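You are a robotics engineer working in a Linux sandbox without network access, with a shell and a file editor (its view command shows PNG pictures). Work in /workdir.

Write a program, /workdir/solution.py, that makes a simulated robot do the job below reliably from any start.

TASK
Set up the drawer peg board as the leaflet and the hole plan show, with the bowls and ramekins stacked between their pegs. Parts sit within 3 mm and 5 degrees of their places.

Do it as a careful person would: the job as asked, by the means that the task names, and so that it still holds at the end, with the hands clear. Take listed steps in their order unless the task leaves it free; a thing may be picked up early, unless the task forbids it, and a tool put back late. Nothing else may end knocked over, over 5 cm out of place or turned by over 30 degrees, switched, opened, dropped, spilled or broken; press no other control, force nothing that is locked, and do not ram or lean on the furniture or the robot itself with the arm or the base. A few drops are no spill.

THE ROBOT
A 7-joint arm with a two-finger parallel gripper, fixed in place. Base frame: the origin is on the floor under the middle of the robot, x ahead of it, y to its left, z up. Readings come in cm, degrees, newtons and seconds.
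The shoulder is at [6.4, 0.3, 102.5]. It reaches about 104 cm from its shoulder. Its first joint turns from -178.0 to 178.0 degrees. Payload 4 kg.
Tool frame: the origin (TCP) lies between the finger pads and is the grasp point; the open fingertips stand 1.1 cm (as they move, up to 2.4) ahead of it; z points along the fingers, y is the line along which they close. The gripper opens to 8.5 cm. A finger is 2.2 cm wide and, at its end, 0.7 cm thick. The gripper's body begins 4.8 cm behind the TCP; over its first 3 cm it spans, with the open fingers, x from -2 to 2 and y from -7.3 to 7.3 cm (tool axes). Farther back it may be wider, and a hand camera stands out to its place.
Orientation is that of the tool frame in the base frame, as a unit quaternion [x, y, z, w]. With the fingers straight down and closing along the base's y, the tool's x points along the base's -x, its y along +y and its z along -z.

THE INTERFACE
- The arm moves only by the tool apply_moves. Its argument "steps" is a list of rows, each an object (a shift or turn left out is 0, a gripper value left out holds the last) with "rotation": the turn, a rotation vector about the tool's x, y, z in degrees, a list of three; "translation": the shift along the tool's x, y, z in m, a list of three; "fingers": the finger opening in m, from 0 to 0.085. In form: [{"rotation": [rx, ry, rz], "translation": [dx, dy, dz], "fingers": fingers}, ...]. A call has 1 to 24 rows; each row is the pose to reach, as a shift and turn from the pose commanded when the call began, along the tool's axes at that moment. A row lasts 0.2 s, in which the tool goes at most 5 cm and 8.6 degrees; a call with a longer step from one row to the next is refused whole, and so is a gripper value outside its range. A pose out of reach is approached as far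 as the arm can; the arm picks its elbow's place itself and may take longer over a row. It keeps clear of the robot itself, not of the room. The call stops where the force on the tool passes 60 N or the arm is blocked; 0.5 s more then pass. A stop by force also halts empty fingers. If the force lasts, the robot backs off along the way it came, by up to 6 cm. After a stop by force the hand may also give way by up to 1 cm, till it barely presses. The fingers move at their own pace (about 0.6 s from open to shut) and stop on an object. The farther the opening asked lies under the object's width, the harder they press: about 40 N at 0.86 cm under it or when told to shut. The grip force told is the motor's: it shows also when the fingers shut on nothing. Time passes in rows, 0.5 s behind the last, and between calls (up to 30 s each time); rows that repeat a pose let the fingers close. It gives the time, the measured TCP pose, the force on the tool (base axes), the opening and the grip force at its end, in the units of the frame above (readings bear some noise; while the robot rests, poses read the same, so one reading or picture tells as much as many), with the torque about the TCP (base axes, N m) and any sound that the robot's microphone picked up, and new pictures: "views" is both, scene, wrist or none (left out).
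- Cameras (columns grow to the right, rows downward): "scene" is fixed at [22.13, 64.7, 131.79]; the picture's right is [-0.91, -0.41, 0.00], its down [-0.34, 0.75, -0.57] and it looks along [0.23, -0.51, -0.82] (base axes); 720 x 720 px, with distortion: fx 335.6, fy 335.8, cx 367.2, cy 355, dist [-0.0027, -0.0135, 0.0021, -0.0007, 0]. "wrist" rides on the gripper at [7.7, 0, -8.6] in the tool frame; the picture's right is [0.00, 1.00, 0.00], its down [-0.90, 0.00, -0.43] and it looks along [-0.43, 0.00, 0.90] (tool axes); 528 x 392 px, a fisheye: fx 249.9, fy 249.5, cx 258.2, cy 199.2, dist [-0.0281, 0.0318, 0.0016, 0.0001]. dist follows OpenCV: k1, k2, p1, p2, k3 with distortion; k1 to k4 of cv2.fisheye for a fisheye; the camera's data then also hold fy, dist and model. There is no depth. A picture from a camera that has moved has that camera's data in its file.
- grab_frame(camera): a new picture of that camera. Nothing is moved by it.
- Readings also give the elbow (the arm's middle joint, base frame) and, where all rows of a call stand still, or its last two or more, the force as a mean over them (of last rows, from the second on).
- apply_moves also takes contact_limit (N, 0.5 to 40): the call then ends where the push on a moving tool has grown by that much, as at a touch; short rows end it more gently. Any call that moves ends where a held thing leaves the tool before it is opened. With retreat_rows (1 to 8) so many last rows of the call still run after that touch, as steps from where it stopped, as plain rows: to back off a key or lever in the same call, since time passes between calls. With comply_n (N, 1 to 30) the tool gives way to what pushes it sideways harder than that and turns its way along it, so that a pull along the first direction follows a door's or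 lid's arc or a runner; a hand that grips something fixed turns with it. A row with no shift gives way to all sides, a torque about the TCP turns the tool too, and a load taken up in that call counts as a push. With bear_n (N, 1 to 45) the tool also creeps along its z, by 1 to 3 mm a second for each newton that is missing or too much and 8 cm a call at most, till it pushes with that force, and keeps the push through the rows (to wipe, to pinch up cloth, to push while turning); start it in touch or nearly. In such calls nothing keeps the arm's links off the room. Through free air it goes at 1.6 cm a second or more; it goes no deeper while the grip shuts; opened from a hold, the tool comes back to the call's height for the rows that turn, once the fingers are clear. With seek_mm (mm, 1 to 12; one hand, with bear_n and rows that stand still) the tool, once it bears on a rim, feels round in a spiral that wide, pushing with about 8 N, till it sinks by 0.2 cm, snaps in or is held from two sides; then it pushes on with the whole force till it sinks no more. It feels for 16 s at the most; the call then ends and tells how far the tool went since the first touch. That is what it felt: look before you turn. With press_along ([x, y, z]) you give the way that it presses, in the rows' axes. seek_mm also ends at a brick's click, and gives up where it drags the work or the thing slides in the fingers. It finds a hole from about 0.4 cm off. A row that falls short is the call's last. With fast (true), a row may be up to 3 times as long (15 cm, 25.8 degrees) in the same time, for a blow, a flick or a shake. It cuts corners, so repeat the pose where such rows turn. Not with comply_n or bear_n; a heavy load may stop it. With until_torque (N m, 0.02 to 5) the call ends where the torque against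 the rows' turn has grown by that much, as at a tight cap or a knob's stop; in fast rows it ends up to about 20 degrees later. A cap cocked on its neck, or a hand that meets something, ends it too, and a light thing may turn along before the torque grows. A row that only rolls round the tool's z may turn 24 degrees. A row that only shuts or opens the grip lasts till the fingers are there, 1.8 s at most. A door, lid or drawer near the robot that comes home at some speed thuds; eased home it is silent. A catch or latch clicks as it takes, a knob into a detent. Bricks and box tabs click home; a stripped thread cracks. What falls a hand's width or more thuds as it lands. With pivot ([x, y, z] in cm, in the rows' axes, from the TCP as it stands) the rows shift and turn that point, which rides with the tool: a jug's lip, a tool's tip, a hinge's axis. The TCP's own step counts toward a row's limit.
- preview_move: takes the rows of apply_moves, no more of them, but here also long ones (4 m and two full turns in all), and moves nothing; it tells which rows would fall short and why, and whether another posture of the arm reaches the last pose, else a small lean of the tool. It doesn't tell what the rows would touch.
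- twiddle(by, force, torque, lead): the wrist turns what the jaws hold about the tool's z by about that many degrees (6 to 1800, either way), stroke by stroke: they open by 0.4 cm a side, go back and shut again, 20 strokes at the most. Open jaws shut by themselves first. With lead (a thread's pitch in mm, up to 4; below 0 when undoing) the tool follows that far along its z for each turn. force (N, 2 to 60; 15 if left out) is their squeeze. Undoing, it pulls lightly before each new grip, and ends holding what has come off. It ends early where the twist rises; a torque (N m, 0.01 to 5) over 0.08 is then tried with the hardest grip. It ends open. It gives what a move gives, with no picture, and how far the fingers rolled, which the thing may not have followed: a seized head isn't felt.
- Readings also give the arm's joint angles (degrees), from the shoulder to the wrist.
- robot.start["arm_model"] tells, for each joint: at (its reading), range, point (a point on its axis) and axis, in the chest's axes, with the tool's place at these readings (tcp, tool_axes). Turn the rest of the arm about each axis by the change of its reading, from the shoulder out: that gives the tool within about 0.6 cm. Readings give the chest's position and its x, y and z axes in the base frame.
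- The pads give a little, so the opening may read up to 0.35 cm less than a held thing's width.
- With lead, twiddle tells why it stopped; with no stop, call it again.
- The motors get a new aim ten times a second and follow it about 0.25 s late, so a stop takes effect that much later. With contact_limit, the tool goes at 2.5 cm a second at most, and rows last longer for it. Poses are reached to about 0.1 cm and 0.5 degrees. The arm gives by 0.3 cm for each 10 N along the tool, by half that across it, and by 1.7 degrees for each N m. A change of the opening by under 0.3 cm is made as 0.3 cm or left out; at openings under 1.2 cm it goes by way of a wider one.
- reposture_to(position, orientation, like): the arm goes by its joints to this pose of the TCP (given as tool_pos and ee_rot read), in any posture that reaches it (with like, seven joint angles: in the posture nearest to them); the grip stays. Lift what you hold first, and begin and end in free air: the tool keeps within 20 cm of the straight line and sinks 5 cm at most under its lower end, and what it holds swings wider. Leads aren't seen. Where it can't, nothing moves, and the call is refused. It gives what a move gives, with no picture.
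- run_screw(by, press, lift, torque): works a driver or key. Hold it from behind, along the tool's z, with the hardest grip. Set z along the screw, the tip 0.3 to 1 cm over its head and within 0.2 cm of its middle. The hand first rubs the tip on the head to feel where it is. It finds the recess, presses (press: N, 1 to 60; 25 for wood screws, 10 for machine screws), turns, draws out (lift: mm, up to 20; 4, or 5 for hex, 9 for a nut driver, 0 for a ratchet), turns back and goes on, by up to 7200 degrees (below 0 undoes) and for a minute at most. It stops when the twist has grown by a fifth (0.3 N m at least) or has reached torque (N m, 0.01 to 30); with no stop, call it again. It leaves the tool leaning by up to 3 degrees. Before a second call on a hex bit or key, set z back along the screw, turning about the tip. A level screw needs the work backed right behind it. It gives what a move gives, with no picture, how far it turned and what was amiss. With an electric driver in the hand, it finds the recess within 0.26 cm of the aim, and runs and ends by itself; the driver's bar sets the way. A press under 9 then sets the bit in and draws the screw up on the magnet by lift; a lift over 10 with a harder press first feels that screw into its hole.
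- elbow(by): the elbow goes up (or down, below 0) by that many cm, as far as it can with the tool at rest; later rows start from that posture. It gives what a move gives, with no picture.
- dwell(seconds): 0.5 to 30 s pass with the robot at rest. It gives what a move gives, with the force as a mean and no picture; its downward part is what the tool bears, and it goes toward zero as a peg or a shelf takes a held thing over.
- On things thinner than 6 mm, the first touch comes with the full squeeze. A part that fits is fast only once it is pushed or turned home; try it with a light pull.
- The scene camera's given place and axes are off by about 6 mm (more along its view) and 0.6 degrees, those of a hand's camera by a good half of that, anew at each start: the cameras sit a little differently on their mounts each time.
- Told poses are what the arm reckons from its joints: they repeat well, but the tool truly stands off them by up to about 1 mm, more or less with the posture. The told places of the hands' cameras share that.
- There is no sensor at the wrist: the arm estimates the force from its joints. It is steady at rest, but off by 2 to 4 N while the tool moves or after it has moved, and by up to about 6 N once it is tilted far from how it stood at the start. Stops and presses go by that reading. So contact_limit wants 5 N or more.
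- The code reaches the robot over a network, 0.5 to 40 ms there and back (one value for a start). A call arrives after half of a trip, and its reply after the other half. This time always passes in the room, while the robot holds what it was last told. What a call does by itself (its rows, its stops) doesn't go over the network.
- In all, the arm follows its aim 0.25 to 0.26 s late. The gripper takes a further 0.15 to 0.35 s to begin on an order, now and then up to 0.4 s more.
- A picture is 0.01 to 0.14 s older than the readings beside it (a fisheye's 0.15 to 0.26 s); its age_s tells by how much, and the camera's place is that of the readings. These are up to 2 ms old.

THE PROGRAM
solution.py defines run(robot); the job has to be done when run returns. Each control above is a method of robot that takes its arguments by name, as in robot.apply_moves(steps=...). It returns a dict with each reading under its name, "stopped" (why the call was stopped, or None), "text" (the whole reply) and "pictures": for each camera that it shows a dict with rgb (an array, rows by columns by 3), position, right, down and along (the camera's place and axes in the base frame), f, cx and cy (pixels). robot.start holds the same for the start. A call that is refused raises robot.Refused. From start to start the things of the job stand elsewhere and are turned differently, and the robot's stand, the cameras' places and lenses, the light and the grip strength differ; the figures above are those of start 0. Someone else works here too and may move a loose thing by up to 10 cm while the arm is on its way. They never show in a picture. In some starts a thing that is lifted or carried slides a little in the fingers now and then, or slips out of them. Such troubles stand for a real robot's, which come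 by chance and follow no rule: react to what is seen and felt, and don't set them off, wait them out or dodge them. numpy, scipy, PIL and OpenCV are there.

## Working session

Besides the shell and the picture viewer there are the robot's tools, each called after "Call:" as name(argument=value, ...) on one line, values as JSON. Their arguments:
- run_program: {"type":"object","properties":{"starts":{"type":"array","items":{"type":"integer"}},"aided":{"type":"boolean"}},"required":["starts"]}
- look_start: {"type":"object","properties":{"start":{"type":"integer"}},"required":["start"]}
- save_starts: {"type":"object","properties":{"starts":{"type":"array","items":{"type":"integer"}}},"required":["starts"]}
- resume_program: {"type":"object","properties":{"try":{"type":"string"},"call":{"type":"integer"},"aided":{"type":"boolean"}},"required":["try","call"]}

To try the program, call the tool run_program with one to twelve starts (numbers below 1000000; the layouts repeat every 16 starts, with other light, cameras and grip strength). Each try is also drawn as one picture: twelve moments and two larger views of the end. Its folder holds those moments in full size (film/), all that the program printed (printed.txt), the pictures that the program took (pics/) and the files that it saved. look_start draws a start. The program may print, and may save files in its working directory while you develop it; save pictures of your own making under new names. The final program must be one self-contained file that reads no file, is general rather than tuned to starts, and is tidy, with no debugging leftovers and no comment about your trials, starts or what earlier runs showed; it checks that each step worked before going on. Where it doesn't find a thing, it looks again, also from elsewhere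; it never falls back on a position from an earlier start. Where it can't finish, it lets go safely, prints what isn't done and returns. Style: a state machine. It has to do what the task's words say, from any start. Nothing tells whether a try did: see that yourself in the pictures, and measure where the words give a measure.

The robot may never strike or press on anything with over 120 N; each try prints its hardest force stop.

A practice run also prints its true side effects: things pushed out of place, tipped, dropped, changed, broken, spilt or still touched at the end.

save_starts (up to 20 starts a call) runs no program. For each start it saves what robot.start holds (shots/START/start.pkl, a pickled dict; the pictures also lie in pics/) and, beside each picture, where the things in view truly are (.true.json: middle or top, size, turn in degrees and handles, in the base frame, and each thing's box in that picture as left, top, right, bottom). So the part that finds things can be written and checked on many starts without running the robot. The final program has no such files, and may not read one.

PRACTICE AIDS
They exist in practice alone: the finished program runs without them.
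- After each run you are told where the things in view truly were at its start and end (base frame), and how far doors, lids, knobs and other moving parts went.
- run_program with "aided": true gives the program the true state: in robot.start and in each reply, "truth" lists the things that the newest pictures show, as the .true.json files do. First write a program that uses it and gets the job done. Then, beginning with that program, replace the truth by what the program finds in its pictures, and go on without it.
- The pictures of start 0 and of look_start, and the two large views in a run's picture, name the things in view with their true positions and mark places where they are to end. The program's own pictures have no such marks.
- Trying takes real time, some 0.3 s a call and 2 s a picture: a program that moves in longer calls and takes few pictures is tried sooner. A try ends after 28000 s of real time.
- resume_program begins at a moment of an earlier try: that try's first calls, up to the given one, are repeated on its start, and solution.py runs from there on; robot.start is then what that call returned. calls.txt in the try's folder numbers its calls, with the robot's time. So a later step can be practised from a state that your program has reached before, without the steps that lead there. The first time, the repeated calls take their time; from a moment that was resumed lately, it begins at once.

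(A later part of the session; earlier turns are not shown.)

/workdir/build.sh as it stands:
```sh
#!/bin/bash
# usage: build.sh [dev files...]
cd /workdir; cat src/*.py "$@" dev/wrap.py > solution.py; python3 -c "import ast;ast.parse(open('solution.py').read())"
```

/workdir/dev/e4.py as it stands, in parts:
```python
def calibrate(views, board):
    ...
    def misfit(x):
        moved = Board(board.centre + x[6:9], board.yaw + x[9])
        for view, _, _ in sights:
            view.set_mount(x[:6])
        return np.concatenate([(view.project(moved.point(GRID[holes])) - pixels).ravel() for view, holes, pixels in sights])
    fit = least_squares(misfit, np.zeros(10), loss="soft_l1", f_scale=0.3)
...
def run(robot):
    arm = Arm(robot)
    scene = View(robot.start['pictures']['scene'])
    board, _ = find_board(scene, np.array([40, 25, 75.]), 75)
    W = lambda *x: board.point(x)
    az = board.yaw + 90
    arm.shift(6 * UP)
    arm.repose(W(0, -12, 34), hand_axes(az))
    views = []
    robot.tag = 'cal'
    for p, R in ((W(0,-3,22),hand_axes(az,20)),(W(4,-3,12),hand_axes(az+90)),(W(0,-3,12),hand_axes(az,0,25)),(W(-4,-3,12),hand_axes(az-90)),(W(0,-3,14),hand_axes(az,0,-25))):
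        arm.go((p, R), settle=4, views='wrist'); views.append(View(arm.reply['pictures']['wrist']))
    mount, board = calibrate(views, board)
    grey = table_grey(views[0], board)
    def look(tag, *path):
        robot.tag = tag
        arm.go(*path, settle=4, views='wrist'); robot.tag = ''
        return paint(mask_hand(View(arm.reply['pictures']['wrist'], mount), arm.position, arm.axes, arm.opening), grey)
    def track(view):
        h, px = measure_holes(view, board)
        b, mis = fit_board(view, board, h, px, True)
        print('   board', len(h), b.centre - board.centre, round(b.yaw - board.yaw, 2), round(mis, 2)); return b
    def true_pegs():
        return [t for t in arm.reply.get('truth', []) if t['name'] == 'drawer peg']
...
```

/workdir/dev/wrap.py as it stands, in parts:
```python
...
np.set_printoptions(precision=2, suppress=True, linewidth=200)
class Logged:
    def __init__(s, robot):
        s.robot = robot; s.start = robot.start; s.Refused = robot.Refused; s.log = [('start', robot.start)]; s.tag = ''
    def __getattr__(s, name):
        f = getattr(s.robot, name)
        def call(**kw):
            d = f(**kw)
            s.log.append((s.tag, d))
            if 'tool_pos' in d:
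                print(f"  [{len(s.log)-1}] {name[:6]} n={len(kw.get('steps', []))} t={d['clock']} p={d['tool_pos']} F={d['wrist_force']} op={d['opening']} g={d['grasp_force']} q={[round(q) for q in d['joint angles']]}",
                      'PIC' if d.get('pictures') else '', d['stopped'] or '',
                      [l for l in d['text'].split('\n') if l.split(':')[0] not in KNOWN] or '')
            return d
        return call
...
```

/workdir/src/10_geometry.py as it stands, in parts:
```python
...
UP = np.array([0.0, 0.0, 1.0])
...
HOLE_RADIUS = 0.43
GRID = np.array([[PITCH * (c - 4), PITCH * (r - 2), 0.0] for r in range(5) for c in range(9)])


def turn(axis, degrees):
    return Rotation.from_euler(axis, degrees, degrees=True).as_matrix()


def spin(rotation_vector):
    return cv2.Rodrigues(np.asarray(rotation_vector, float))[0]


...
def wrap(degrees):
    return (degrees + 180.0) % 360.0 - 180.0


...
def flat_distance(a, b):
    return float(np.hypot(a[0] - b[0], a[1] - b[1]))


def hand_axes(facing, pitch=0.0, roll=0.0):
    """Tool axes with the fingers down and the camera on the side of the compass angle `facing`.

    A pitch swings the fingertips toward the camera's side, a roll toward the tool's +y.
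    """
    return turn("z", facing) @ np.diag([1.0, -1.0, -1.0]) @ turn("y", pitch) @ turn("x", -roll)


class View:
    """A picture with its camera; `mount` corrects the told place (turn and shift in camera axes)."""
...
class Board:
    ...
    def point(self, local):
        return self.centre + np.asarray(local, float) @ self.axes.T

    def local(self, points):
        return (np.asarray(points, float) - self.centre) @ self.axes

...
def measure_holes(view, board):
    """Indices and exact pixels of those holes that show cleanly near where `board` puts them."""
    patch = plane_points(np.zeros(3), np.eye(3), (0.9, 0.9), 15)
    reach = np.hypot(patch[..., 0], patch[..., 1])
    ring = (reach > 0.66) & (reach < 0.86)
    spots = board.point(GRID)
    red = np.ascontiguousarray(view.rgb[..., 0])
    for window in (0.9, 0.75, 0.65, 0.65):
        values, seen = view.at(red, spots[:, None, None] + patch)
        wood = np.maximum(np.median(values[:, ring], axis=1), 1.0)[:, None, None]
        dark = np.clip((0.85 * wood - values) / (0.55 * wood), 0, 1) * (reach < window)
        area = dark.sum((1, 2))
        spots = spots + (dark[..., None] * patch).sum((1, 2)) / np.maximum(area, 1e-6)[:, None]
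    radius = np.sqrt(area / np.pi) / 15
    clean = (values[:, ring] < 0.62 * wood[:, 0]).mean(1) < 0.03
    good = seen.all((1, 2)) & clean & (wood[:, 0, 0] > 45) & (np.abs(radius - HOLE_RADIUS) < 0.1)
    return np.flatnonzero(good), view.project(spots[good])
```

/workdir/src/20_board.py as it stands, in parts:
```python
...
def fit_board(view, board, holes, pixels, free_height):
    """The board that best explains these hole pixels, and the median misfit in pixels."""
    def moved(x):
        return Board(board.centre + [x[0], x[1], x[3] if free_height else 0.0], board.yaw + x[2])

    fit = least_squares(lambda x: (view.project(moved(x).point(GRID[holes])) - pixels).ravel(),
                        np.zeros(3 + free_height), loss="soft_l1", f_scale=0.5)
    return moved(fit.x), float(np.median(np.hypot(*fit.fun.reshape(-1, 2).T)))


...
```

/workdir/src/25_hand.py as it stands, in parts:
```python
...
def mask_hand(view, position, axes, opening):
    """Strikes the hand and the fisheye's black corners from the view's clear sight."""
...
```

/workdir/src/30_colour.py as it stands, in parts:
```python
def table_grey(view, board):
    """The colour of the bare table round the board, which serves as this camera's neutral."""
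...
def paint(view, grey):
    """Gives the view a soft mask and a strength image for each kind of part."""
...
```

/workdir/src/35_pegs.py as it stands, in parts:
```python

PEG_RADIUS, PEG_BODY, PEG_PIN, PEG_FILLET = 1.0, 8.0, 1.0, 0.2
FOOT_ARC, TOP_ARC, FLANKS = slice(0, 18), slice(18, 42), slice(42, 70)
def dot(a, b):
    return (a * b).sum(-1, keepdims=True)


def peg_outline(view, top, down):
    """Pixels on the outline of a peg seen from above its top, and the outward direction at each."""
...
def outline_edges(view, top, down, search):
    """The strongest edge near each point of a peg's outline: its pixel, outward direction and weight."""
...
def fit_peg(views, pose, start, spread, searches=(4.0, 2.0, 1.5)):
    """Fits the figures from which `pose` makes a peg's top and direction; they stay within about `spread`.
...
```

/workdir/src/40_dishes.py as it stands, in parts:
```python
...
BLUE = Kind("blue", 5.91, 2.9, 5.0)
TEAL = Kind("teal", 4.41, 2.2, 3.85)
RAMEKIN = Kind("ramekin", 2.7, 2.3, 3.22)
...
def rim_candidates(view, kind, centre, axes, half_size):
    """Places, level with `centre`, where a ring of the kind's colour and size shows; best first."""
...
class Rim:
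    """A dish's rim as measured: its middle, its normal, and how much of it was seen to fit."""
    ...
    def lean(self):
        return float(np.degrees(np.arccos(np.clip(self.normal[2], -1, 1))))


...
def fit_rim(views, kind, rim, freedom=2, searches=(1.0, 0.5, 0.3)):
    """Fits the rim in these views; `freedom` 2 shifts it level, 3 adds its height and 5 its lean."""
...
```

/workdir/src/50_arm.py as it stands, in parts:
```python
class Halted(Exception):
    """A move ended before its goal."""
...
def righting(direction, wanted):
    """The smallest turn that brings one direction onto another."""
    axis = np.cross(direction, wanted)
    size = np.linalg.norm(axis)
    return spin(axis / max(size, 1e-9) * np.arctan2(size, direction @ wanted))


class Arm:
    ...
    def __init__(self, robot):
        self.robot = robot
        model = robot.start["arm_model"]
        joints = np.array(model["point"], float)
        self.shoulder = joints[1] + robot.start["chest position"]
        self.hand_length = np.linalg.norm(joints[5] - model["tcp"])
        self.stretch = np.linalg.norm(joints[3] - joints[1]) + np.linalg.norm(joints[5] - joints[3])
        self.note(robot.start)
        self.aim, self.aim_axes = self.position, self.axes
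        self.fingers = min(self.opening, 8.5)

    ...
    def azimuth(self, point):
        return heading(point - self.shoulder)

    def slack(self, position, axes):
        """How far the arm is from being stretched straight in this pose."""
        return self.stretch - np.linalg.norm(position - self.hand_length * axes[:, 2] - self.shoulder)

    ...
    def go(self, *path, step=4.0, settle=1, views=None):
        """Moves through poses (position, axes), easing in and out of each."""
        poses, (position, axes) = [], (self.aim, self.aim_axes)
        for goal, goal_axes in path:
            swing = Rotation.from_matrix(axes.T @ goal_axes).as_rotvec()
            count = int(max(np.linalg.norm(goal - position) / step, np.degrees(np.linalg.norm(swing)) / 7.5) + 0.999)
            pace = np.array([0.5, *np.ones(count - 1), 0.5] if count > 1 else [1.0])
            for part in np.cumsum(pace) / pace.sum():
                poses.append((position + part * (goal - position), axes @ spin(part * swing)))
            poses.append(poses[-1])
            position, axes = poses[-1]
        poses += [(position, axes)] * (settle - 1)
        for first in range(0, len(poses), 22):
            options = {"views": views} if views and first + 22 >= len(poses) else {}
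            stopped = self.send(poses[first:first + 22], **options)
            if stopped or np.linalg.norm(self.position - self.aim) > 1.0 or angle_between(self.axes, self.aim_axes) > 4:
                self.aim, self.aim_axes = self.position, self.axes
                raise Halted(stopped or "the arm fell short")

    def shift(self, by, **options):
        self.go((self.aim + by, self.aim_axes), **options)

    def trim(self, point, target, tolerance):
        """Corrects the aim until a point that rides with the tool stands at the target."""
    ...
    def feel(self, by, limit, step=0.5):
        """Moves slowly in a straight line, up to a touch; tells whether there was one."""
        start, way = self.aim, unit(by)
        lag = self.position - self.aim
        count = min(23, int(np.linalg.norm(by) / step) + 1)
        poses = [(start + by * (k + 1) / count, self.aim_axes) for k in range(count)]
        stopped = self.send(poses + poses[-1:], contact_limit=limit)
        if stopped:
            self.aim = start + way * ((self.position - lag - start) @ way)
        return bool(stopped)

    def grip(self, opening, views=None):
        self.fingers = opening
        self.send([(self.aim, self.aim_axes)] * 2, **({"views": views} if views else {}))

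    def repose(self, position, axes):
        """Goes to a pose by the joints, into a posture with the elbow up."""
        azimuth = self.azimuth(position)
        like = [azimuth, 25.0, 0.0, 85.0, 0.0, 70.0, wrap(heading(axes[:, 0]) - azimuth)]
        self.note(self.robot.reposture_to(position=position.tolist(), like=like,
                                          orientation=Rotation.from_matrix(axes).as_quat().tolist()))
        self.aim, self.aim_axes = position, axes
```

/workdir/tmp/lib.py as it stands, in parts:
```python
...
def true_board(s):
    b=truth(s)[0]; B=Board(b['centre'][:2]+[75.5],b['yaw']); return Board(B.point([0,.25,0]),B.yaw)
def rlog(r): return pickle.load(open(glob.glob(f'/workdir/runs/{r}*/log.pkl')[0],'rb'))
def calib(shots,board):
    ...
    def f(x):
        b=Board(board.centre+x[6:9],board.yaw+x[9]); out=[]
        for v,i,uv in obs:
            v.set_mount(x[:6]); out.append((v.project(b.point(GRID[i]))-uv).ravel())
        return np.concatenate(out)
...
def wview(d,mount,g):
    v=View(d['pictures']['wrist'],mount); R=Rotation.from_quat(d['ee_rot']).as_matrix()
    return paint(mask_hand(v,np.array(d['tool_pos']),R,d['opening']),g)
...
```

View /workdir/tmp/z.png

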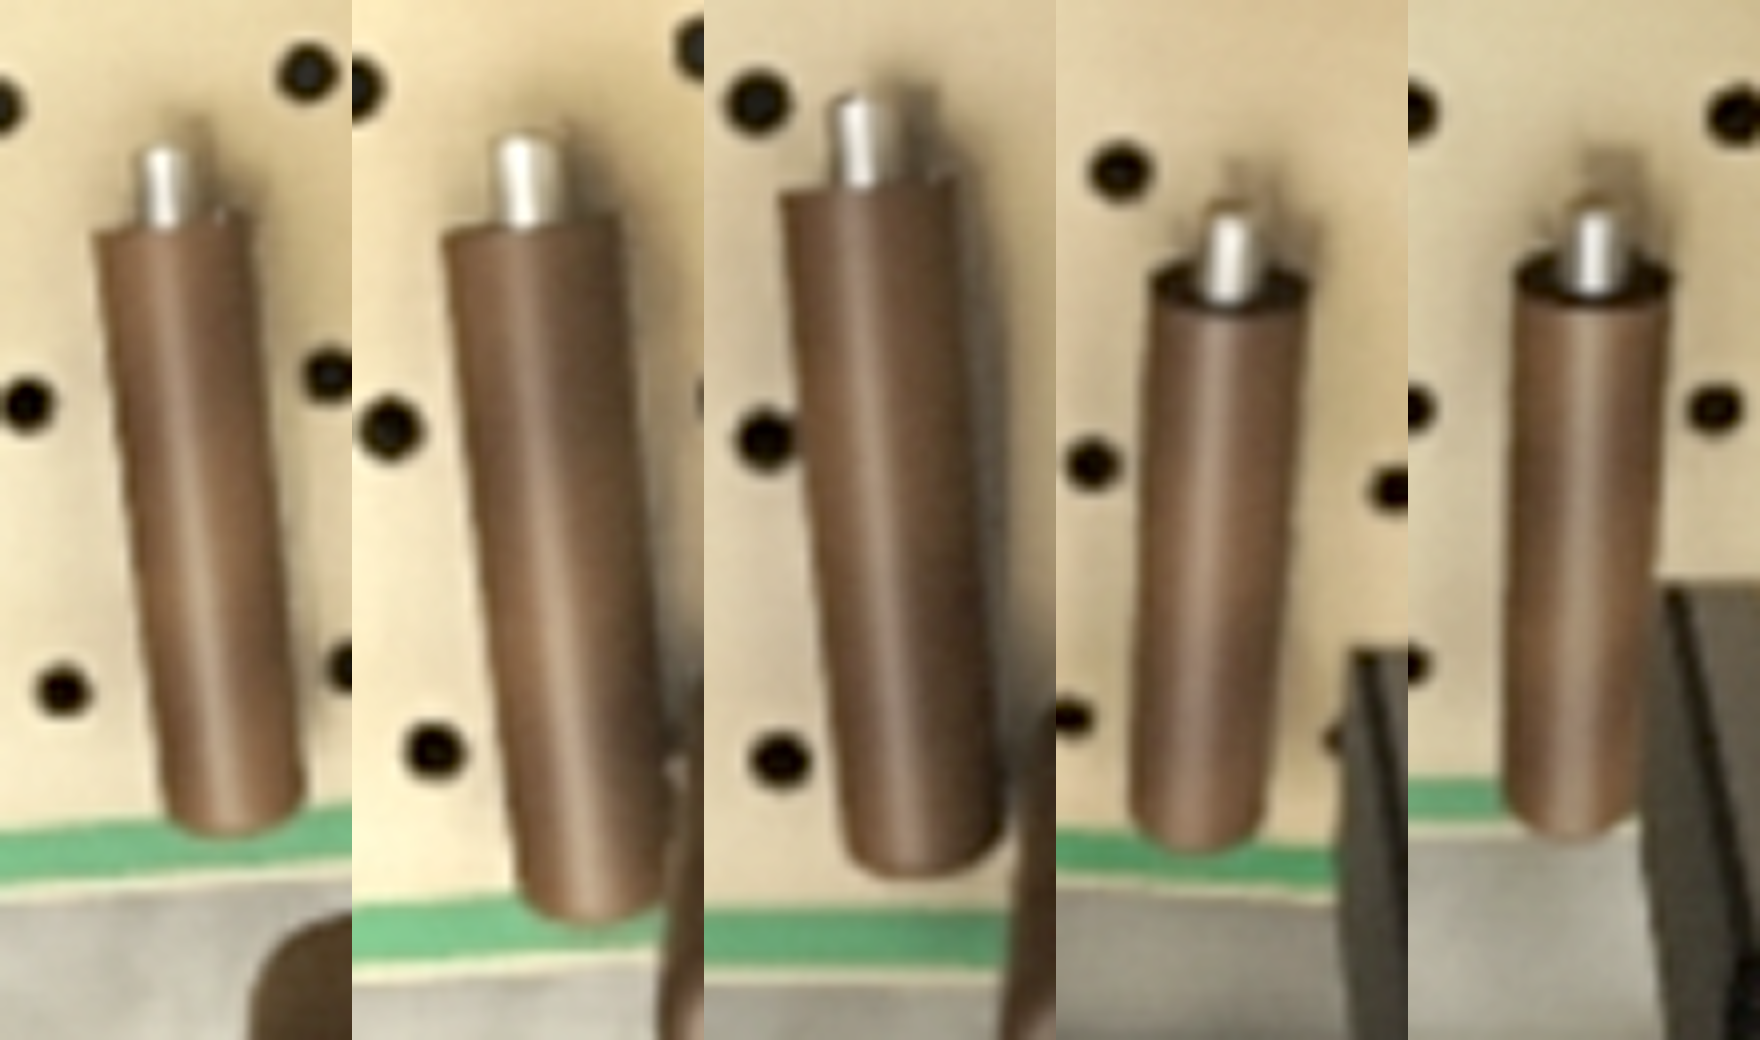

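```bash
cd /workdir && cat > tmp/t8.py <<'EOF'
exec(open('tmp/lib.py').read())
names="A1 C1 A4 C4 C5 C7 E5 E7 A8 B7 B9 C8".split()
data=[]
for s in (0,4,7,12):
    log=rlog('008_start%d'%s)
    mount,B=calib([d['pictures']['wrist'] for t,d in log if t=='cal'],true_board(s))
    g=table_grey(View(log[3][1]['pictures']['wrist'],mount),B)
    for k,(t,d) in enumerate(log):
        if t in('left','carry') and k>12:
            v=wview(d,mount,g); h,px=measure_holes(v,B); b,_=fit_board(v,B,h,px,True)
            for T in d['truth']:
                if T['name']=='drawer peg' and T['tilt']==0 and abs(T['centre'][2]-79)<0.01:
                    n=min(names,key=lambda n:flat_distance(b.hole(n),T['centre']))
                    hole=b.hole(n)
                    if flat_distance(hole,v.place)<16: data.append((s,t,v,hole))
print(len(data))
import itertools
def resid(par,obs):
    global PEG_RADIUS,PEG_BODY,PEG_FILLET
    PEG_RADIUS,PEG_BODY,PEG_FILLET=par[:3]
    return np.concatenate([w*dot(peg_outline(v,hole+(par[1]+par[3])*UP,-UP)[0]-f,o)[:,0] for (s,t,v,hole),(f,o,w) in zip(data,obs)])
par=np.array([1,7.8,0.3,0])
for it in range(3):
    PEG_RADIUS,PEG_BODY,PEG_FILLET=par[:3]
    obs=[outline_edges(v,hole+(par[1]+par[3])*UP,-UP,3.0 if it<1 else 2.0) for s,t,v,hole in data]
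    r=least_squares(resid,par,args=(obs,),loss='cauchy',f_scale=0.5); par=r.x; print(par.round(3).tolist(),np.median(np.abs(r.fun[r.fun!=0])))
R=r.fun.reshape(len(data),-1); R[R==0]=np.nan
print(np.nanmedian(R,0))
for s in (0,4,7,12):
    m=[d[0]==s for d in data]; print(s,[np.nanmedian(R[m][:,p]).round(2) for p in (FOOT_ARC,TOP_ARC,FLANKS)])
ang=np.array([np.degrees(np.arctan2(flat_distance(h,v.place),v.place[2]-h[2]-8)) for s,t,v,h in data])
for a in range(10,60,8):
    m=(ang>=a)&(ang<a+8); print(a,m.sum(),np.nanmedian(R[m][:,6:12]).round(2),np.nanmedian(R[m][:,26:34]).round(2))
EOF
python3 tmp/t8.py 2>&1 | grep -v Warn
```

```text
  return np.nanmean(a, axis, out=out, keepdims=keepdims)
cal [-0.42  0.12 -0.03] [-0.04 -0.11  0.16 -0.03  0.    0.06 -0.16] 0.13651452388019225 [44, 33, 42, 33, 44]
cal [-0.31  0.2  -0.2 ] [ 0.39 -0.15  0.19  0.08 -0.02  0.04 -0.34] 0.16026557187328366 [42, 33, 41, 33, 44]
cal [ 0.02  0.35 -0.16] [ 0.06 -0.12 -0.08  0.11  0.1   0.06 -0.04] 0.18182521951766917 [43, 32, 41, 34, 45]
cal [-0.36 -0.03  0.03] [ 0.22 -0.26  0.03  0.04 -0.02  0.06 -0.25] 0.13247405524273184 [41, 33, 42, 34, 45]
214
[0.979, 8.028, 0.357, -0.061] 0.2841369706537006
[0.979, 8.025, 0.35, -0.059] 0.26897959688976963
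[0.979, 8.024, 0.348, -0.06] 0.2686368016596144
[ 0.01  0.04 -0.02 -0.07 -0.08 -0.03 -0.02 -0.01  0.   -0.01 -0.02  0.01 -0.01  0.   -0.01  0.1   0.1   0.12  0.04  0.1   0.08  0.07  0.06  0.05  0.02  0.02  0.01 -0.02  0.01
 -0.04 -0.   -0.04 -0.03 -0.04 -0.03 -0.    0.01 -0.09 -0.08 -0.07 -0.15 -0.19 -0.19 -0.11 -0.06 -0.17 -0.15 -0.12 -0.09 -0.1  -0.09 -0.08 -0.05 -0.08 -0.05 -0.    0.03  0.19
  0.1   0.08  0.17  0.2   0.14  0.16  0.12  0.14  0.14  0.19  0.14  0.11]
0 [np.float64(0.1), np.float64(-0.08), np.float64(0.05)]
4 [np.float64(-0.1), np.float64(-0.0), np.float64(-0.06)]
7 [np.float64(-0.08), np.float64(0.09), np.float64(-0.01)]
12 [np.float64(0.06), np.float64(0.0), np.float64(0.06)]
10 12 -0.22 0.19
18 10 -0.16 -0.02
26 76 -0.09 0.04
34 82 0.05 -0.12
42 34 0.1 0.0
50 0 nan nan
58 0 nan nan
```

```bash
cd /workdir && python3 - <<'EOF'
p='src/35_pegs.py'; s=open(p).read()
s=s.replace('1.0, 8.0, 1.0, 0.2','0.98, 8.0, 1.0, 0.35')
open(p,'w').write(s)
p='src/10_geometry.py'; s=open(p).read()
s=s.replace('''for r in range(5) for c in range(9)])
''','''for r in range(5) for c in range(9)])
DOTS = GRID + 0.06 * UP
''').replace('spots = board.point(GRID)','spots = board.point(DOTS)')
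open(p,'w').write(s)
p='src/20_board.py'; s=open(p).read()
s=s.replace('moved(x).point(GRID[holes])','moved(x).point(DOTS[holes])')
open(p,'w').write(s)
for p in ('tmp/lib.py','dev/e4.py'):
    s=open(p).read().replace('.point(GRID[i])','.point(DOTS[i])').replace('.point(GRID[holes])','.point(DOTS[holes])'); open(p,'w').write(s)
EOF
cat > tmp/t9.py <<'EOF'
exec(open('tmp/lib.py').read())
names="A1 C1 A4 C4 C5 C7 E5 E7 A8 B7 B9 C8".split()
pose_of=lambda d:(np.array(d['tool_pos']),Rotation.from_quat(d['ee_rot']).as_matrix())
for s in (0,4,7,12):
    log=rlog('008_start%d'%s)
    mount,B=calib([d['pictures']['wrist'] for t,d in log if t=='cal'],true_board(s))
    g=table_grey(View(log[3][1]['pictures']['wrist'],mount),B)
    idx=lambda tag:[k for k,(t,d) in enumerate(log) if t==tag and k>10]
    for name,o,l,c,n,e in zip(names,idx('over'),idx('lifted'),idx('carry'),idx('near'),idx('left')):
        v=wview(log[o][1],mount,g); p,R=pose_of(log[l-2][1]); top=np.array([p[0],p[1],B.centre[2]+7.9])
        x,sh=fit_peg([v],lambda x:(top+x,-UP),np.zeros(3),1.0); top=top+x
        ht,hd=(top-p)@R,-UP@R; out=f'{s} {name} top z {top[2]-B.centre[2]:.2f} prior tip {ht+9*hd}'
        for k in (c,n):
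            v=wview(log[k][1],mount,g); p,R=pose_of(log[k][1])
            pose=lambda x:(p+R@(ht+x[:3]),R@spin([x[3],x[4],0])@hd)
            x,sh=fit_peg([v],pose,np.zeros(5),np.array((.3,.1,.3,.02,.05))); t,d=pose(x); tip=(t+9*d-p)@R
            out+=f' | {x[[0,2]]} {np.degrees(x[4]):.1f} tip {tip} {sh[:2]}'
        h,px=measure_holes(v,B); b,_=fit_board(v,B,h,px,True)
        p,R=pose_of(log[e-2][1]); print(out,'| end',(p+R@tip-b.hole(name))@R)
EOF
python3 tmp/t9.py
```

```text
cal [-0.42  0.12 -0.03] [-0.04 -0.11  0.16 -0.03  0.    0.   -0.16] 0.1365138978480872 [44, 33, 42, 33, 44]
0 A1 top z 7.97 prior tip [0.02 0.03 8.14] | [ 0.   -0.01] -0.2 tip [-0.    0.06  8.13] [0.94 0.5 ] | [-0.07  0.03] 0.2 tip [-0.02  0.08  8.17] [1.   0.42] | end [ 0.05 -0.02  0.14]
0 C1 top z 7.93 prior tip [-0.02  0.01  8.2 ] | [-0.2   0.16] 1.1 tip [-0.06  0.05  8.36] [1.   0.62] | [-0.03  0.02] 0.3 tip [-0.01  0.01  8.23] [1.   0.62] | end [ 0.03 -0.01  0.19]
0 A4 top z 7.97 prior tip [ 0.04 -0.02  8.25] | [-0.09  0.06] 0.6 tip [ 0.04 -0.01  8.31] [0.89 0.5 ] | [-0.03  0.03] 0.2 tip [ 0.04 -0.03  8.29] [1.   0.46] | end [ 0.08 -0.03  0.08]
0 C4 top z 7.93 prior tip [ 0.05 -0.02  8.23] | [-0.04 -0.03] 0.1 tip [ 0.02 -0.02  8.21] [0.94 0.33] | [-0.03 -0.02] -0.1 tip [ 0.01 -0.04  8.21] [1.   0.46] | end [ 0.05 -0.07  0.1 ]
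0 C5 top z 8.00 prior tip [-0.01 -0.11  8.2 ] | [-0.1   0.06] 0.1 tip [-0.1  -0.03  8.26] [0.83 0.46] | [-0.11  0.09] 0.1 tip [-0.11  0.    8.29] [1.   0.58] | end [ 0.1  -0.02 -0.01]
0 C7 top z 8.01 prior tip [0.03 0.   8.08] | [0.03 0.02] -0.2 tip [0.04 0.   8.1 ] [1.   0.54] | [0.02 0.04] 0.0 tip [0.05 0.04 8.12] [1.   0.62] | end [ 0.16  0.04 -0.09]
0 E5 top z 7.95 prior tip [-0.35 -0.04  8.13] | [-0.02 -0.01] -0.1 tip [-0.38 -0.02  8.12] [1.   0.58] | [-0.03  0.01] 0.0 tip [-0.37 -0.02  8.14] [1.   0.46] | end [-0.06 -0.01  1.  ]
0 E7 top z 7.94 prior tip [0.03 0.04 8.14] | [-0.05  0.01] -0.0 tip [-0.02  0.06  8.15] [1.   0.62] | [-0.03 -0.04] -0.1 tip [-0.02  0.07  8.1 ] [1.   0.58] | end [ 0.01 -0.01  0.97]
0 A8 top z 7.96 prior tip [-0.05 -0.04  8.12] | [-0.07  0.02] 0.2 tip [-0.09  0.02  8.14] [1.  0.5] | [-0.07  0.01] 0.3 tip [-0.08  0.01  8.13] [0.72 0.62] | end [0.05 0.05 0.07]
0 B7 top z 7.98 prior tip [-0.04 -0.02  8.09] | [-0.02  0.03] -0.1 tip [-0.07  0.02  8.12] [0.83 0.5 ] | [-0.14  0.04] 0.6 tip [-0.08 -0.01  8.13] [0.78 0.29] | end [ 0.02 -0.07  0.92]
0 B9 top z 7.99 prior tip [0.01 0.02 8.1 ] | [-0.08  0.05] 0.3 tip [-0.03  0.02  8.15] [0.94 0.5 ] | [-0.02 -0.01] -0.2 tip [-0.05  0.04  8.09] [1.  0.5] | end [ 0.07  0.04 -0.  ]
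cal [-0.31  0.2  -0.2 ] [ 0.39 -0.15  0.19  0.08 -0.02 -0.02 -0.34] 0.16026807106349292 [42, 33, 41, 33, 44]
4 A1 top z 7.99 prior tip [ 0.03 -0.1   8.14] | [-0.08 -0.07] 0.5 tip [ 0.04 -0.    8.07] [0.94 0.42] | [-0.1  -0.02] 0.3 tip [-0.02 -0.02  8.12] [1.  0.5] | end [ 0.05 -0.02  0.99]
4 C1 top z 7.97 prior tip [-0.02  0.02  8.16] | [ 0.09 -0.18] -0.2 tip [0.04 0.06 7.98] [0.94 0.46] | [ 0.12 -0.07] -0.5 tip [0.03 0.01 8.09] [1.   0.58] | end [ 0.09 -0.03  0.9 ]
4 A4 top z 7.99 prior tip [-0.    0.07  8.16] | [0.04 0.01] -0.1 tip [0.03 0.04 8.16] [1.   0.58] | [0.01 0.06] -0.1 tip [-0.01  0.05  8.21] [1.   0.46] | end [0.08 0.06 0.05]
4 C4 top z 7.99 prior tip [-0.04 -0.02  8.11] | [ 0.04 -0.05] -0.2 tip [-0.04 -0.04  8.06] [0.89 0.5 ] | [-0.    0.01] -0.2 tip [-0.08 -0.03  8.12] [1.   0.54] | end [ 0.04 -0.01  0.92]
4 C5 top z 7.92 prior tip [0.04 0.04 8.16] | [ 0.02 -0.09] -0.2 tip [0.03 0.04 8.07] [1.   0.54] | [ 0.06 -0.12] -0.3 tip [0.06 0.05 8.04] [1.   0.58] | end [ 0.1  -0.04  0.86]
4 C7 top z 8.00 prior tip [0.   0.1  8.04] | [0.01 0.  ] -0.2 tip [-0.02  0.08  8.05] [1.   0.54] | [0.05 0.03] -0.3 tip [0.01 0.08 8.08] [1.   0.58] | end [0.07 0.01 0.91]
4 E5 top z 7.99 prior tip [-0.5   0.07  8.03] | [-0.06  0.05] 0.1 tip [-0.54  0.1   8.08] [1.   0.58] | [0.01 0.05] -0.3 tip [-0.54  0.04  8.08] [1.   0.54] | end [0.11 0.03 0.02]
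4 E7 top z 7.98 prior tip [-0.19 -0.01  8.12] | [-0.02  0.03] 0.2 tip [-0.18  0.01  8.15] [1.   0.58] | [-0.06  0.02] 0.2 tip [-0.22  0.02  8.14] [1.   0.54] | end [0.06 0.04 0.13]
4 A8 top z 8.00 prior tip [0.04 0.08 8.16] | [ 0.05 -0.03] -0.3 tip [0.05 0.06 8.13] [1.   0.54] | [ 0.09 -0.03] -0.4 tip [0.06 0.05 8.13] [1.   0.58] | end [ 0.08 -0.03 -0.01]
4 B7 top z 8.00 prior tip [0.06 0.12 8.13] | [-0.03  0.05] 0.0 tip [0.03 0.09 8.18] [1.   0.62] | [-0.09  0.07] 0.2 tip [0.01 0.09 8.2 ] [1.   0.46] | end [0.05 0.02 0.94]
4 B9 top z 7.99 prior tip [0.12 0.08 8.12] | [-0.06  0.01] -0.0 tip [0.05 0.07 8.13] [1.   0.62] | [-0.03  0.07] -0.4 tip [0.03 0.07 8.19] [1.   0.33] | end [0.04 0.03 0.92]
4 C8 top z 8.02 prior tip [0.08 0.05 8.04] | [-0.07  0.07] 0.0 tip [0.01 0.03 8.11] [1.   0.58] | [0.01 0.06] -0.2 tip [0.04 0.03 8.1 ] [1.   0.58] | end [ 0.11 -0.06 -0.01]
cal [ 0.02  0.35 -0.16] [ 0.06 -0.12 -0.08  0.11  0.1  -0.   -0.04] 0.1818246556563309 [43, 32, 41, 34, 45]
7 A1 top z 7.99 prior tip [-0.04  0.01  8.08] | [-0.19  0.29] 2.2 tip [0.11 0.01 8.37] [1.   0.29] | [-0.37  0.33] 3.2 tip [ 0.09 -0.    8.4 ] [1.   0.21] | end [-0.04 -0.11 -0.24]
7 C1 top z 7.99 prior tip [-0.88 -0.03  8.22] | [-0.    0.03] -0.0 tip [-0.89 -0.05  8.24] [0.83 0.54] | [0.04 0.05] -0.1 tip [-0.85 -0.04  8.27] [1.   0.58] | end [ 0.01 -0.01  1.01]
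7 A4 top z 7.96 prior tip [-0.03 -0.03  8.26] | [0.01 0.05] -0.4 tip [-0.08 -0.01  8.32] [1.  0.5] | [-0.01  0.05] -0.1 tip [-0.07 -0.04  8.31] [1.  0.5] | end [ 0.05 -0.06  0.96]
7 C4 top z 7.89 prior tip [-0.03  0.    8.37] | [-0.01 -0.06] 0.1 tip [-0.02 -0.04  8.31] [0.83 0.46] | [-0.1  -0.01] 0.4 tip [-0.07 -0.02  8.36] [1.   0.46] | end [0.04 0.03 1.  ]
7 C5 top z 7.94 prior tip [-0.09  0.05  8.25] | [0.05 0.01] -0.2 tip [-0.07  0.05  8.26] [0.89 0.46] | [-0.04  0.04] 0.2 tip [-0.09  0.04  8.29] [1.   0.58] | end [ 0.05 -0.02  0.97]
7 C7 top z 7.95 prior tip [0.09 0.1  8.29] | [ 0.03 -0.02] -0.1 tip [0.1  0.08 8.26] [1.  0.5] | [ 0.06 -0.07] -0.4 tip [0.09 0.05 8.22] [1.   0.58] | end [ 0.08 -0.05 -0.01]
cal [-0.36 -0.03  0.03] [ 0.22 -0.26  0.03  0.04 -0.02 -0.   -0.25] 0.13247406375812032 [41, 33, 42, 34, 45]
12 A1 top z 7.88 prior tip [-0.14 -0.03  8.23] | [-0.1   0.01] 0.6 tip [-0.15 -0.01  8.24] [1.   0.33] | [-0.07 -0.  ] 0.5 tip [-0.14  0.02  8.22] [1.   0.54] | end [ 0.   -0.    1.05]
12 C1 top z 7.83 prior tip [-0.13 -0.05  8.33] | [-0.14  0.04] 0.7 tip [-0.16 -0.07  8.37] [0.94 0.42] | [-0.1  0. ] 0.6 tip [-0.14 -0.06  8.34] [1.   0.58] | end [0.04 0.11 0.09]
12 A4 top z 7.89 prior tip [-0.06 -0.07  8.26] | [-0.1   0.01] 0.7 tip [-0.05 -0.04  8.27] [1.   0.54] | [-0.12  0.02] 0.6 tip [-0.09 -0.06  8.27] [1.   0.54] | end [-0.    0.01  1.  ]
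12 C4 top z 7.90 prior tip [-0.07 -0.05  8.29] | [-0.07 -0.02] 0.3 tip [-0.08 -0.04  8.27] [0.94 0.42] | [-0.03 -0.02] 0.2 tip [-0.07 -0.05  8.27] [1.   0.58] | end [ 0.01 -0.03  0.12]
12 C5 top z 7.90 prior tip [0.08 0.01 8.31] | [-0.07 -0.02] 0.3 tip [0.05 0.   8.29] [0.83 0.58] | [-0.08 -0.  ] 0.5 tip [0.08 0.04 8.3 ] [1.   0.58] | end [ 0.03 -0.01  1.  ]
12 C7 top z 7.86 prior tip [ 0.07 -0.01  8.36] | [-0.07 -0.02] 0.2 tip [ 0.03 -0.03  8.33] [1.   0.58] | [-0.04 -0.04] 0.3 tip [ 0.07 -0.05  8.31] [1.   0.42] | end [ 0.17 -0.03  0.  ]
12 E5 top z 7.93 prior tip [ 0.03 -0.04  8.35] | [0.02 0.01] -0.0 tip [ 0.05 -0.04  8.36] [0.89 0.58] | [-0.08  0.06] 0.3 tip [-0.01 -0.02  8.41] [1.   0.46] | end [0.03 0.05 0.07]
12 E7 top z 7.92 prior tip [ 0.09 -0.02  8.44] | [-0.05  0.07] 0.5 tip [0.11 0.   8.51] [1.   0.58] | [-0.04  0.02] 0.2 tip [0.07 0.02 8.46] [1.   0.58] | end [0.04 0.03 0.13]
12 A8 top z 7.90 prior tip [ 0.04 -0.02  8.5 ] | [-0.05  0.01] 0.5 tip [ 0.07 -0.04  8.51] [0.89 0.46] | [ 0.02 -0.02] -0.1 tip [ 0.03 -0.02  8.48] [1.   0.62] | end [ 0.09  0.03 -0.01]
12 B7 top z 7.92 prior tip [-0.01 -0.07  8.5 ] | [-0.17  0.13] 1.1 tip [-0.01 -0.06  8.63] [0.83 0.58] | [-0.1   0.08] 0.6 tip [-0.   -0.04  8.58] [0.89 0.58] | end [ 0.03 -0.01  1.06]
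12 B9 top z 7.96 prior tip [-0.04 -0.04  8.49] | [-0.08  0.05] 0.4 tip [-0.06 -0.07  8.53] [1.  0.5] | [-0.02  0.08] 0.0 tip [-0.06 -0.01  8.57] [1.   0.58] | end [0.03 0.03 1.03]
12 C8 top z 7.94 prior tip [-0.08 -0.04  8.59] | [-0.04  0.11] 0.3 tip [-0.08 -0.03  8.7 ] [0.72 0.58] | [-0.05  0.06] 0.5 tip [-0.05 -0.06  8.65] [0.94 0.58] | end [-0.01 -0.03  1.01]
```

```bash
cd /workdir && python3 - <<'EOF'
p='src/50_arm.py'; s=open(p).read()
s=s.replace('''        lag = self.position - self.aim
''','').replace('((self.position - lag - start) @ way)','((self.position - start) @ way)')
s=s.replace('''                raise Halted(stopped or "the arm fell short")
''','''                raise Halted(stopped or "the arm fell short")
        self.aim = self.aim + 0.2 * (self.position - self.aim)
''')
open(p,'w').write(s)
p='dev/wrap.py'; s=open(p).read()
import pickle
m=pickle.load(open('shots/0/start.pkl','rb'))['arm_model']
s=s.replace("s.robot = robot; s.start = robot.start;","s.robot = robot; s.start = dict(robot.start); s.start.setdefault('arm_model', MODEL); s.start.setdefault('pictures', {});")
s=s.replace("class Logged:","MODEL = %r\nclass Logged:"%m)
open(p,'w').write(s)
e=open('dev/e4.py').read()
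head=e[:e.index("    def true_pegs")]
head=head.replace("scene = View(robot.start['pictures']['scene'])","arm.shift(10 * UP); arm.fingers = 8.5; arm.repose(np.array([40,0,110.]), hand_axes(0)); scene = View(robot.grab_frame(camera='scene')['pictures']['scene'])").replace("    arm.shift(6 * UP)\n","").replace("W(4,-3,12)","W(4,-3,14)").replace("W(0,-3,12)","W(0,-3,14)").replace("W(-4,-3,12)","W(-4,-3,14)")
open('dev/head.py','w').write(head)
EOF
cat > dev/e5.py <<'EOF'
    def tell(name, p):
        T = [t for t in arm.reply.get('truth', []) if name in t['name']]
        print('   truth', [(t['centre'], t['tilt'], t['foot_top_z']) for t in T if flat_distance(t['centre'], p) < 5])
    vs = [look('left', (W(-32, -10, 22), hand_axes(arm.azimuth(W(-32, -10, 0)), 20))),
          look('right', (W(30, -10, 22), hand_axes(arm.azimuth(W(30, -10, 0)), 20)))]
    found = {}
    for kind in (BLUE, TEAL, RAMEKIN):
        rims = [fit_rim([v], kind, Rim(c)) for v, u in zip(vs, (-32, 32)) for c in rim_candidates(v, kind, W(u, -2, kind.height - 1.5), board.axes, (16, 26))]
        found[kind] = sorted([r.centre for r in rims if r.share > 0.6], key=lambda c: np.hypot(c[0]-6, c[1]))
        print(kind.name, [board.local(c) for c in found[kind]])
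    for kind, place, depth, slope in ((BLUE, W(-10, -4, 0), 1.3, 30), (TEAL, W(4, 4, 0), 1.1, 30)):
        for level, c in enumerate(found[kind]):
            print('===', kind.name, level)
            h = arm.azimuth(c); inward = turn('z', h)[:, 0]
            axes = hand_axes(h + 90, 0, slope)
            def tcp(c): return c - inward * (kind.radius - 0.2) + axes[:, 2] * (depth - 2.43)
            arm.fingers = 2.6
            high = tcp(c); high[2] = board.centre[2] + 14
            v = look('over', (high, axes))
            rim = fit_rim([v], kind, Rim(c)); print('   rim', rim.centre - c, rim.share); c = rim.centre
            v = look('near', (tcp(c) - 3 * axes[:, 2], axes))
            rim = fit_rim([v], kind, Rim(c)); print('   rim', rim.centre - c, rim.share); c = rim.centre; tell(kind.name, c)
            print('   touch', arm.feel(tcp(c) - arm.position, 8))
            held_c, held_n = (c - arm.position) @ arm.axes, UP @ arm.axes
            robot.tag = 'shut'; arm.grip(0.0, 'wrist'); tell(kind.name, c)
            def inhand(v):
                rim = fit_rim([v], kind, Rim(arm.position + arm.axes @ held_c, arm.axes @ held_n), 5, (1.5, 1.0, 0.5, 0.3))
                cc, nn = (rim.centre - arm.position) @ arm.axes, rim.normal @ arm.axes
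                print('   held', cc, cc - held_c, 'n', np.degrees(np.cross(held_n, nn)), 'world', rim.centre, round(rim.lean(), 1), 'share', round(rim.share, 2), round(rim.support, 2)); tell(kind.name, rim.centre)
                return cc, nn
            v = look('lifted', (arm.aim + 12.5 * UP, axes)); held_c, held_n = inhand(v)
            axes = hand_axes(board.yaw + 180, 0, slope); axes = righting(axes @ held_n, UP) @ axes
            v = look('carry', (place + (kind.height + 10) * UP - axes @ held_c, axes)); held_c, held_n = inhand(v); b = track(v)
            axes = righting(axes @ held_n, UP) @ axes
            arm.go((place + 9.5 * UP - axes @ held_c, axes))
            arm.trim(held_c, place + 9.5 * UP, 0.1)
            print('   touch', arm.feel(-(9.5 - kind.height + 0.3) * UP, 6, 0.3), 'rim at', board.local(arm.position + arm.axes @ held_c))
            robot.tag = 'down'; arm.grip(0.0, 'wrist')
            v = paint(mask_hand(View(arm.reply['pictures']['wrist'], mount), arm.position, arm.axes, arm.opening), grey); inhand(v)
            arm.grip(1.6); tell(kind.name, place)
            arm.shift(-3 * axes[:, 2], step=1.0)
            v = look('left', (arm.aim + 8 * UP, axes)); tell(kind.name, place)
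            rim = fit_rim([v], kind, Rim(place + (kind.height + 0.7 * level) * UP), 5); print('   placed', rim.centre - place, rim.lean(), rim.share)
    kind, place = RAMEKIN, W(12, -4, 0)
    for level, c in enumerate(found[kind]):
        print('=== ramekin', level, np.hypot(c[0]-6, c[1]))
        pitch = next(p for p in range(0, 50, 2) if arm.slack(c + 12 * UP, hand_axes(arm.azimuth(c), p)) > 2.5); print('pitch', pitch)
        if pitch > 10 and level < 2: continue
        axes = hand_axes(arm.azimuth(c), pitch); arm.fingers = 7.0
        arm.go((c + 12 * UP, axes))
        v = look('over', (c + 5 * UP, axes))
        rim = fit_rim([v], kind, Rim(c)); print('   rim', rim.centre - c, rim.share); c = rim.centre
        goal = c - 0.9 * UP - axes[:, 2] * 1.3
        arm.go((goal + 3 * UP, axes)); print('   touch', arm.feel(goal - arm.position, 8))
        held_c, held_n = (c - arm.position) @ arm.axes, UP @ arm.axes
        robot.tag = 'shut'; arm.grip(0.0, 'wrist')
        def inhand(v):
            for fr in (5, 2):
                rim = fit_rim([v], kind, Rim(arm.position + arm.axes @ held_c, arm.axes @ held_n), fr)
                cc, nn = (rim.centre - arm.position) @ arm.axes, rim.normal @ arm.axes
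                print('   held', cc, cc - held_c, 'n', np.degrees(np.cross(held_n, nn)), 'share', round(rim.share, 2), round(rim.support, 2))
            return cc, nn
        v = look('lifted', (arm.aim + 12 * UP, axes)); held_c, held_n = inhand(v)
        axes = hand_axes(board.yaw + 135, pitch)
        v = look('carry', (place + 13.5 * UP - axes @ held_c, axes)); held_c, held_n = inhand(v); b = track(v)
        arm.go((place + 12 * UP - axes @ held_c, axes))
        arm.trim(held_c, place + 12 * UP, 0.06)
        print('   touch', arm.feel(-(12 - kind.height - 2.2 * level + 0.3) * UP, 6, 0.4), 'rim at', board.local(arm.position + arm.axes @ held_c))
        robot.tag = 'down'; arm.grip(0.0, 'wrist')
        arm.grip(6.4)
        v = look('left', (place + 15 * UP, axes))
        for fr in (5, 3):
            rim = fit_rim([v], kind, Rim(place + (kind.height + 2.6 * level) * UP), fr); print('   placed', rim.centre - place, rim.lean(), rim.share)
    for k in range(3):
        look('end', (W(0, -14, 22), hand_axes(az + 40 * (k - 1), 30)))
EOF
./build.sh dev/head.py dev/e5.py
```

```text
(no output)
```

Call:
resume_program(try="008_start4", call=238, aided=true)

```text
start 4: the program ran to its end; ended at 629 s after 98 calls; force stops 0; side effects: none; picture: runs/009_start4/film.png
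truly, at the start (base frame, cm): drawer peg board middle [41.5, 49.5, 74.7], turned -45.0 degrees; drawer peg middle [9.1, 49.7, 78.9], turned -43.0 degrees; drawer peg middle [12.2, 46.9, 78.9], turned -43.0 degrees; drawer peg middle [15.3, 44.0, 78.9], turned -43.0 degrees; drawer peg middle [18.4, 41.2, 78.9], turned -43.0 degrees; drawer peg middle [21.5, 38.3, 78.9], turned -43.0 degrees; drawer peg middle [24.6, 35.5, 78.9], turned -43.0 degrees; drawer peg middle [27.6, 32.6, 78.9], turned -43.0 degrees; drawer peg middle [30.7, 29.8, 78.9], turned -43.0 degrees; drawer peg middle [33.8, 27.0, 78.9], turned -43.0 degrees; drawer peg middle [36.9, 24.1, 78.9], turned -43.0 degrees; drawer peg middle [40.0, 21.3, 78.9], turned -43.0 degrees; drawer peg middle [43.1, 18.4, 78.9], turned -43.0 degrees; blue dessert bowl middle [15.9, 61.6, 76.6], turned -44.0 degrees; blue dessert bowl middle [29.3, 75.1, 76.6], turned -44.0 degrees; teal dip bowl middle [52.1, 22.6, 76.0], turned -57.0 degrees
truly, at the end (base frame, cm): drawer peg board middle [41.5, 49.5, 74.7], turned -45.0 degrees; drawer peg middle [24.8, 55.4, 79.0], turned -58.0 degrees; drawer peg middle [30.4, 61.1, 79.0], turned -57.0 degrees; drawer peg middle [33.3, 46.9, 79.0], turned -65.0 degrees; drawer peg middle [38.9, 52.5, 79.0], turned -58.0 degrees; drawer peg middle [41.0, 49.6, 79.1], turned -60.0 degrees; drawer peg middle [47.3, 44.0, 79.0], turned -58.0 degrees; drawer peg middle [46.6, 55.4, 79.1], turned -61.0 degrees; drawer peg middle [57.2, 51.1, 75.0], turned -126.0 degrees; drawer peg middle [44.5, 35.5, 79.0], turned -42.0 degrees; drawer peg middle [44.5, 41.2, 79.0], turned -34.0 degrees; drawer peg middle [50.2, 35.5, 79.0], turned -36.0 degrees; drawer peg middle [50.2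, 41.2, 79.0], turned -31.0 degrees; blue dessert bowl middle [31.9, 53.9, 78.1], turned -80.0 degrees; blue dessert bowl middle [31.8, 53.8, 79.2], turned -73.0 degrees; teal dip bowl middle [46.3, 50.1, 77.5], turned -20.0 degrees
5.48 g=36.8 q=[36, 48, -13, 78, 12, 55, 38]  stopped in row 19: the force on the tool changed by as much as was asked; the commanded pose now lies on the row's line, as far along as the tool got ["stopped in row 19: the force on the tool changed by as much as was asked; the commanded pose now lies on the row's line, as far along as the tool got"]
   touch True rim at [12.01 -3.91  5.89]
  [95] apply_ n=2 t=621.5 p=[47.54, 38.28, 81.8] F=[-0.8, 2.1, 0.0] op=5.48 g=37.1 q=[36, 48, -13, 78, 12, 55, 38] PIC  
  [96] apply_ n=2 t=623.2 p=[47.54, 38.27, 81.79] F=[-0.7, 2.3, -0.3] op=6.4 g=0.0 q=[36, 48, -13, 78, 12, 55, 38]   
  [97] apply_ n=8 t=625.3 p=[47.38, 38.32, 90.46] F=[-0.5, -0.3, -0.2] op=6.4 g=0.1 q=[35, 42, -14, 73, 10, 66, 39] PIC  
   placed [ 0.05 -0.15  5.55] 8.253875003945963 0.7833333333333333
   placed [ 0.08 -0.15  5.51] 0.0 0.6833333333333333
  [98] apply_ n=17 t=628.7 p=[32.44, 39.73, 97.21] F=[-0.5, -0.3, 1.2] op=6.4 g=0.0 q=[96, 20, 31, 107, 22, 43, -75] PIC stopped in row 14: the arm was blocked (arm near the robot's body); the commanded pose is now the measured one ['stops so far: 1', "stopped in row 14: the arm was blocked (arm near the robot's body); the commanded pose is now the measured one"]
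Traceback (most recent call last):
  File "solution.py", line 761, in run
    _run(r)
    ~~~~^^^
  File "solution.py", line 736, in run
    look('end', (W(0, -14, 22), hand_axes(az + 40 * (k - 1), 30)))
    ~~~~^^^^^^^^^^^^^^^^^^^^^^^^^^^^^^^^^^^^^^^^^^^^^^^^^^^^^^^^^^
  File "solution.py", line 656, in look
    arm.go(*path, settle=4, views='wrist'); robot.tag = ''
    ~~~~~~^^^^^^^^^^^^^^^^^^^^^^^^^^^^^^^^
  File "solution.py", line 588, in go
    raise Halted(stopped or "the arm fell short")
<run_path>.Halted: stopped in row 14: the arm was blocked (arm near the robot's body); the commanded pose is now the measured one
Traceback (most recent call last):
  File "solution.py", line 761, in run
    _run(r)
    ~~~~^^^
  File "solution.py", line 736, in run
    look('end', (W(0, -14, 22), hand_axes(az + 40 * (k - 1), 30)))
    ~~~~^^^^^^^^^^^^^^^^^^^^^^^^^^^^^^^^^^^^^^^^^^^^^^^^^^^^^^^^^^
  File "solution.py", line 656, in look
    arm.go(*path, settle=4, views='wrist'); robot.tag = ''
    ~~~~~~^^^^^^^^^^^^^^^^^^^^^^^^^^^^^^^^
  File "solution.py", line 588, in go
    raise Halted(stopped or "the arm fell short")
<run_path>.Halted: stopped in row 14: the arm was blocked (arm near the robot's body); the commanded pose is now the measured one
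```

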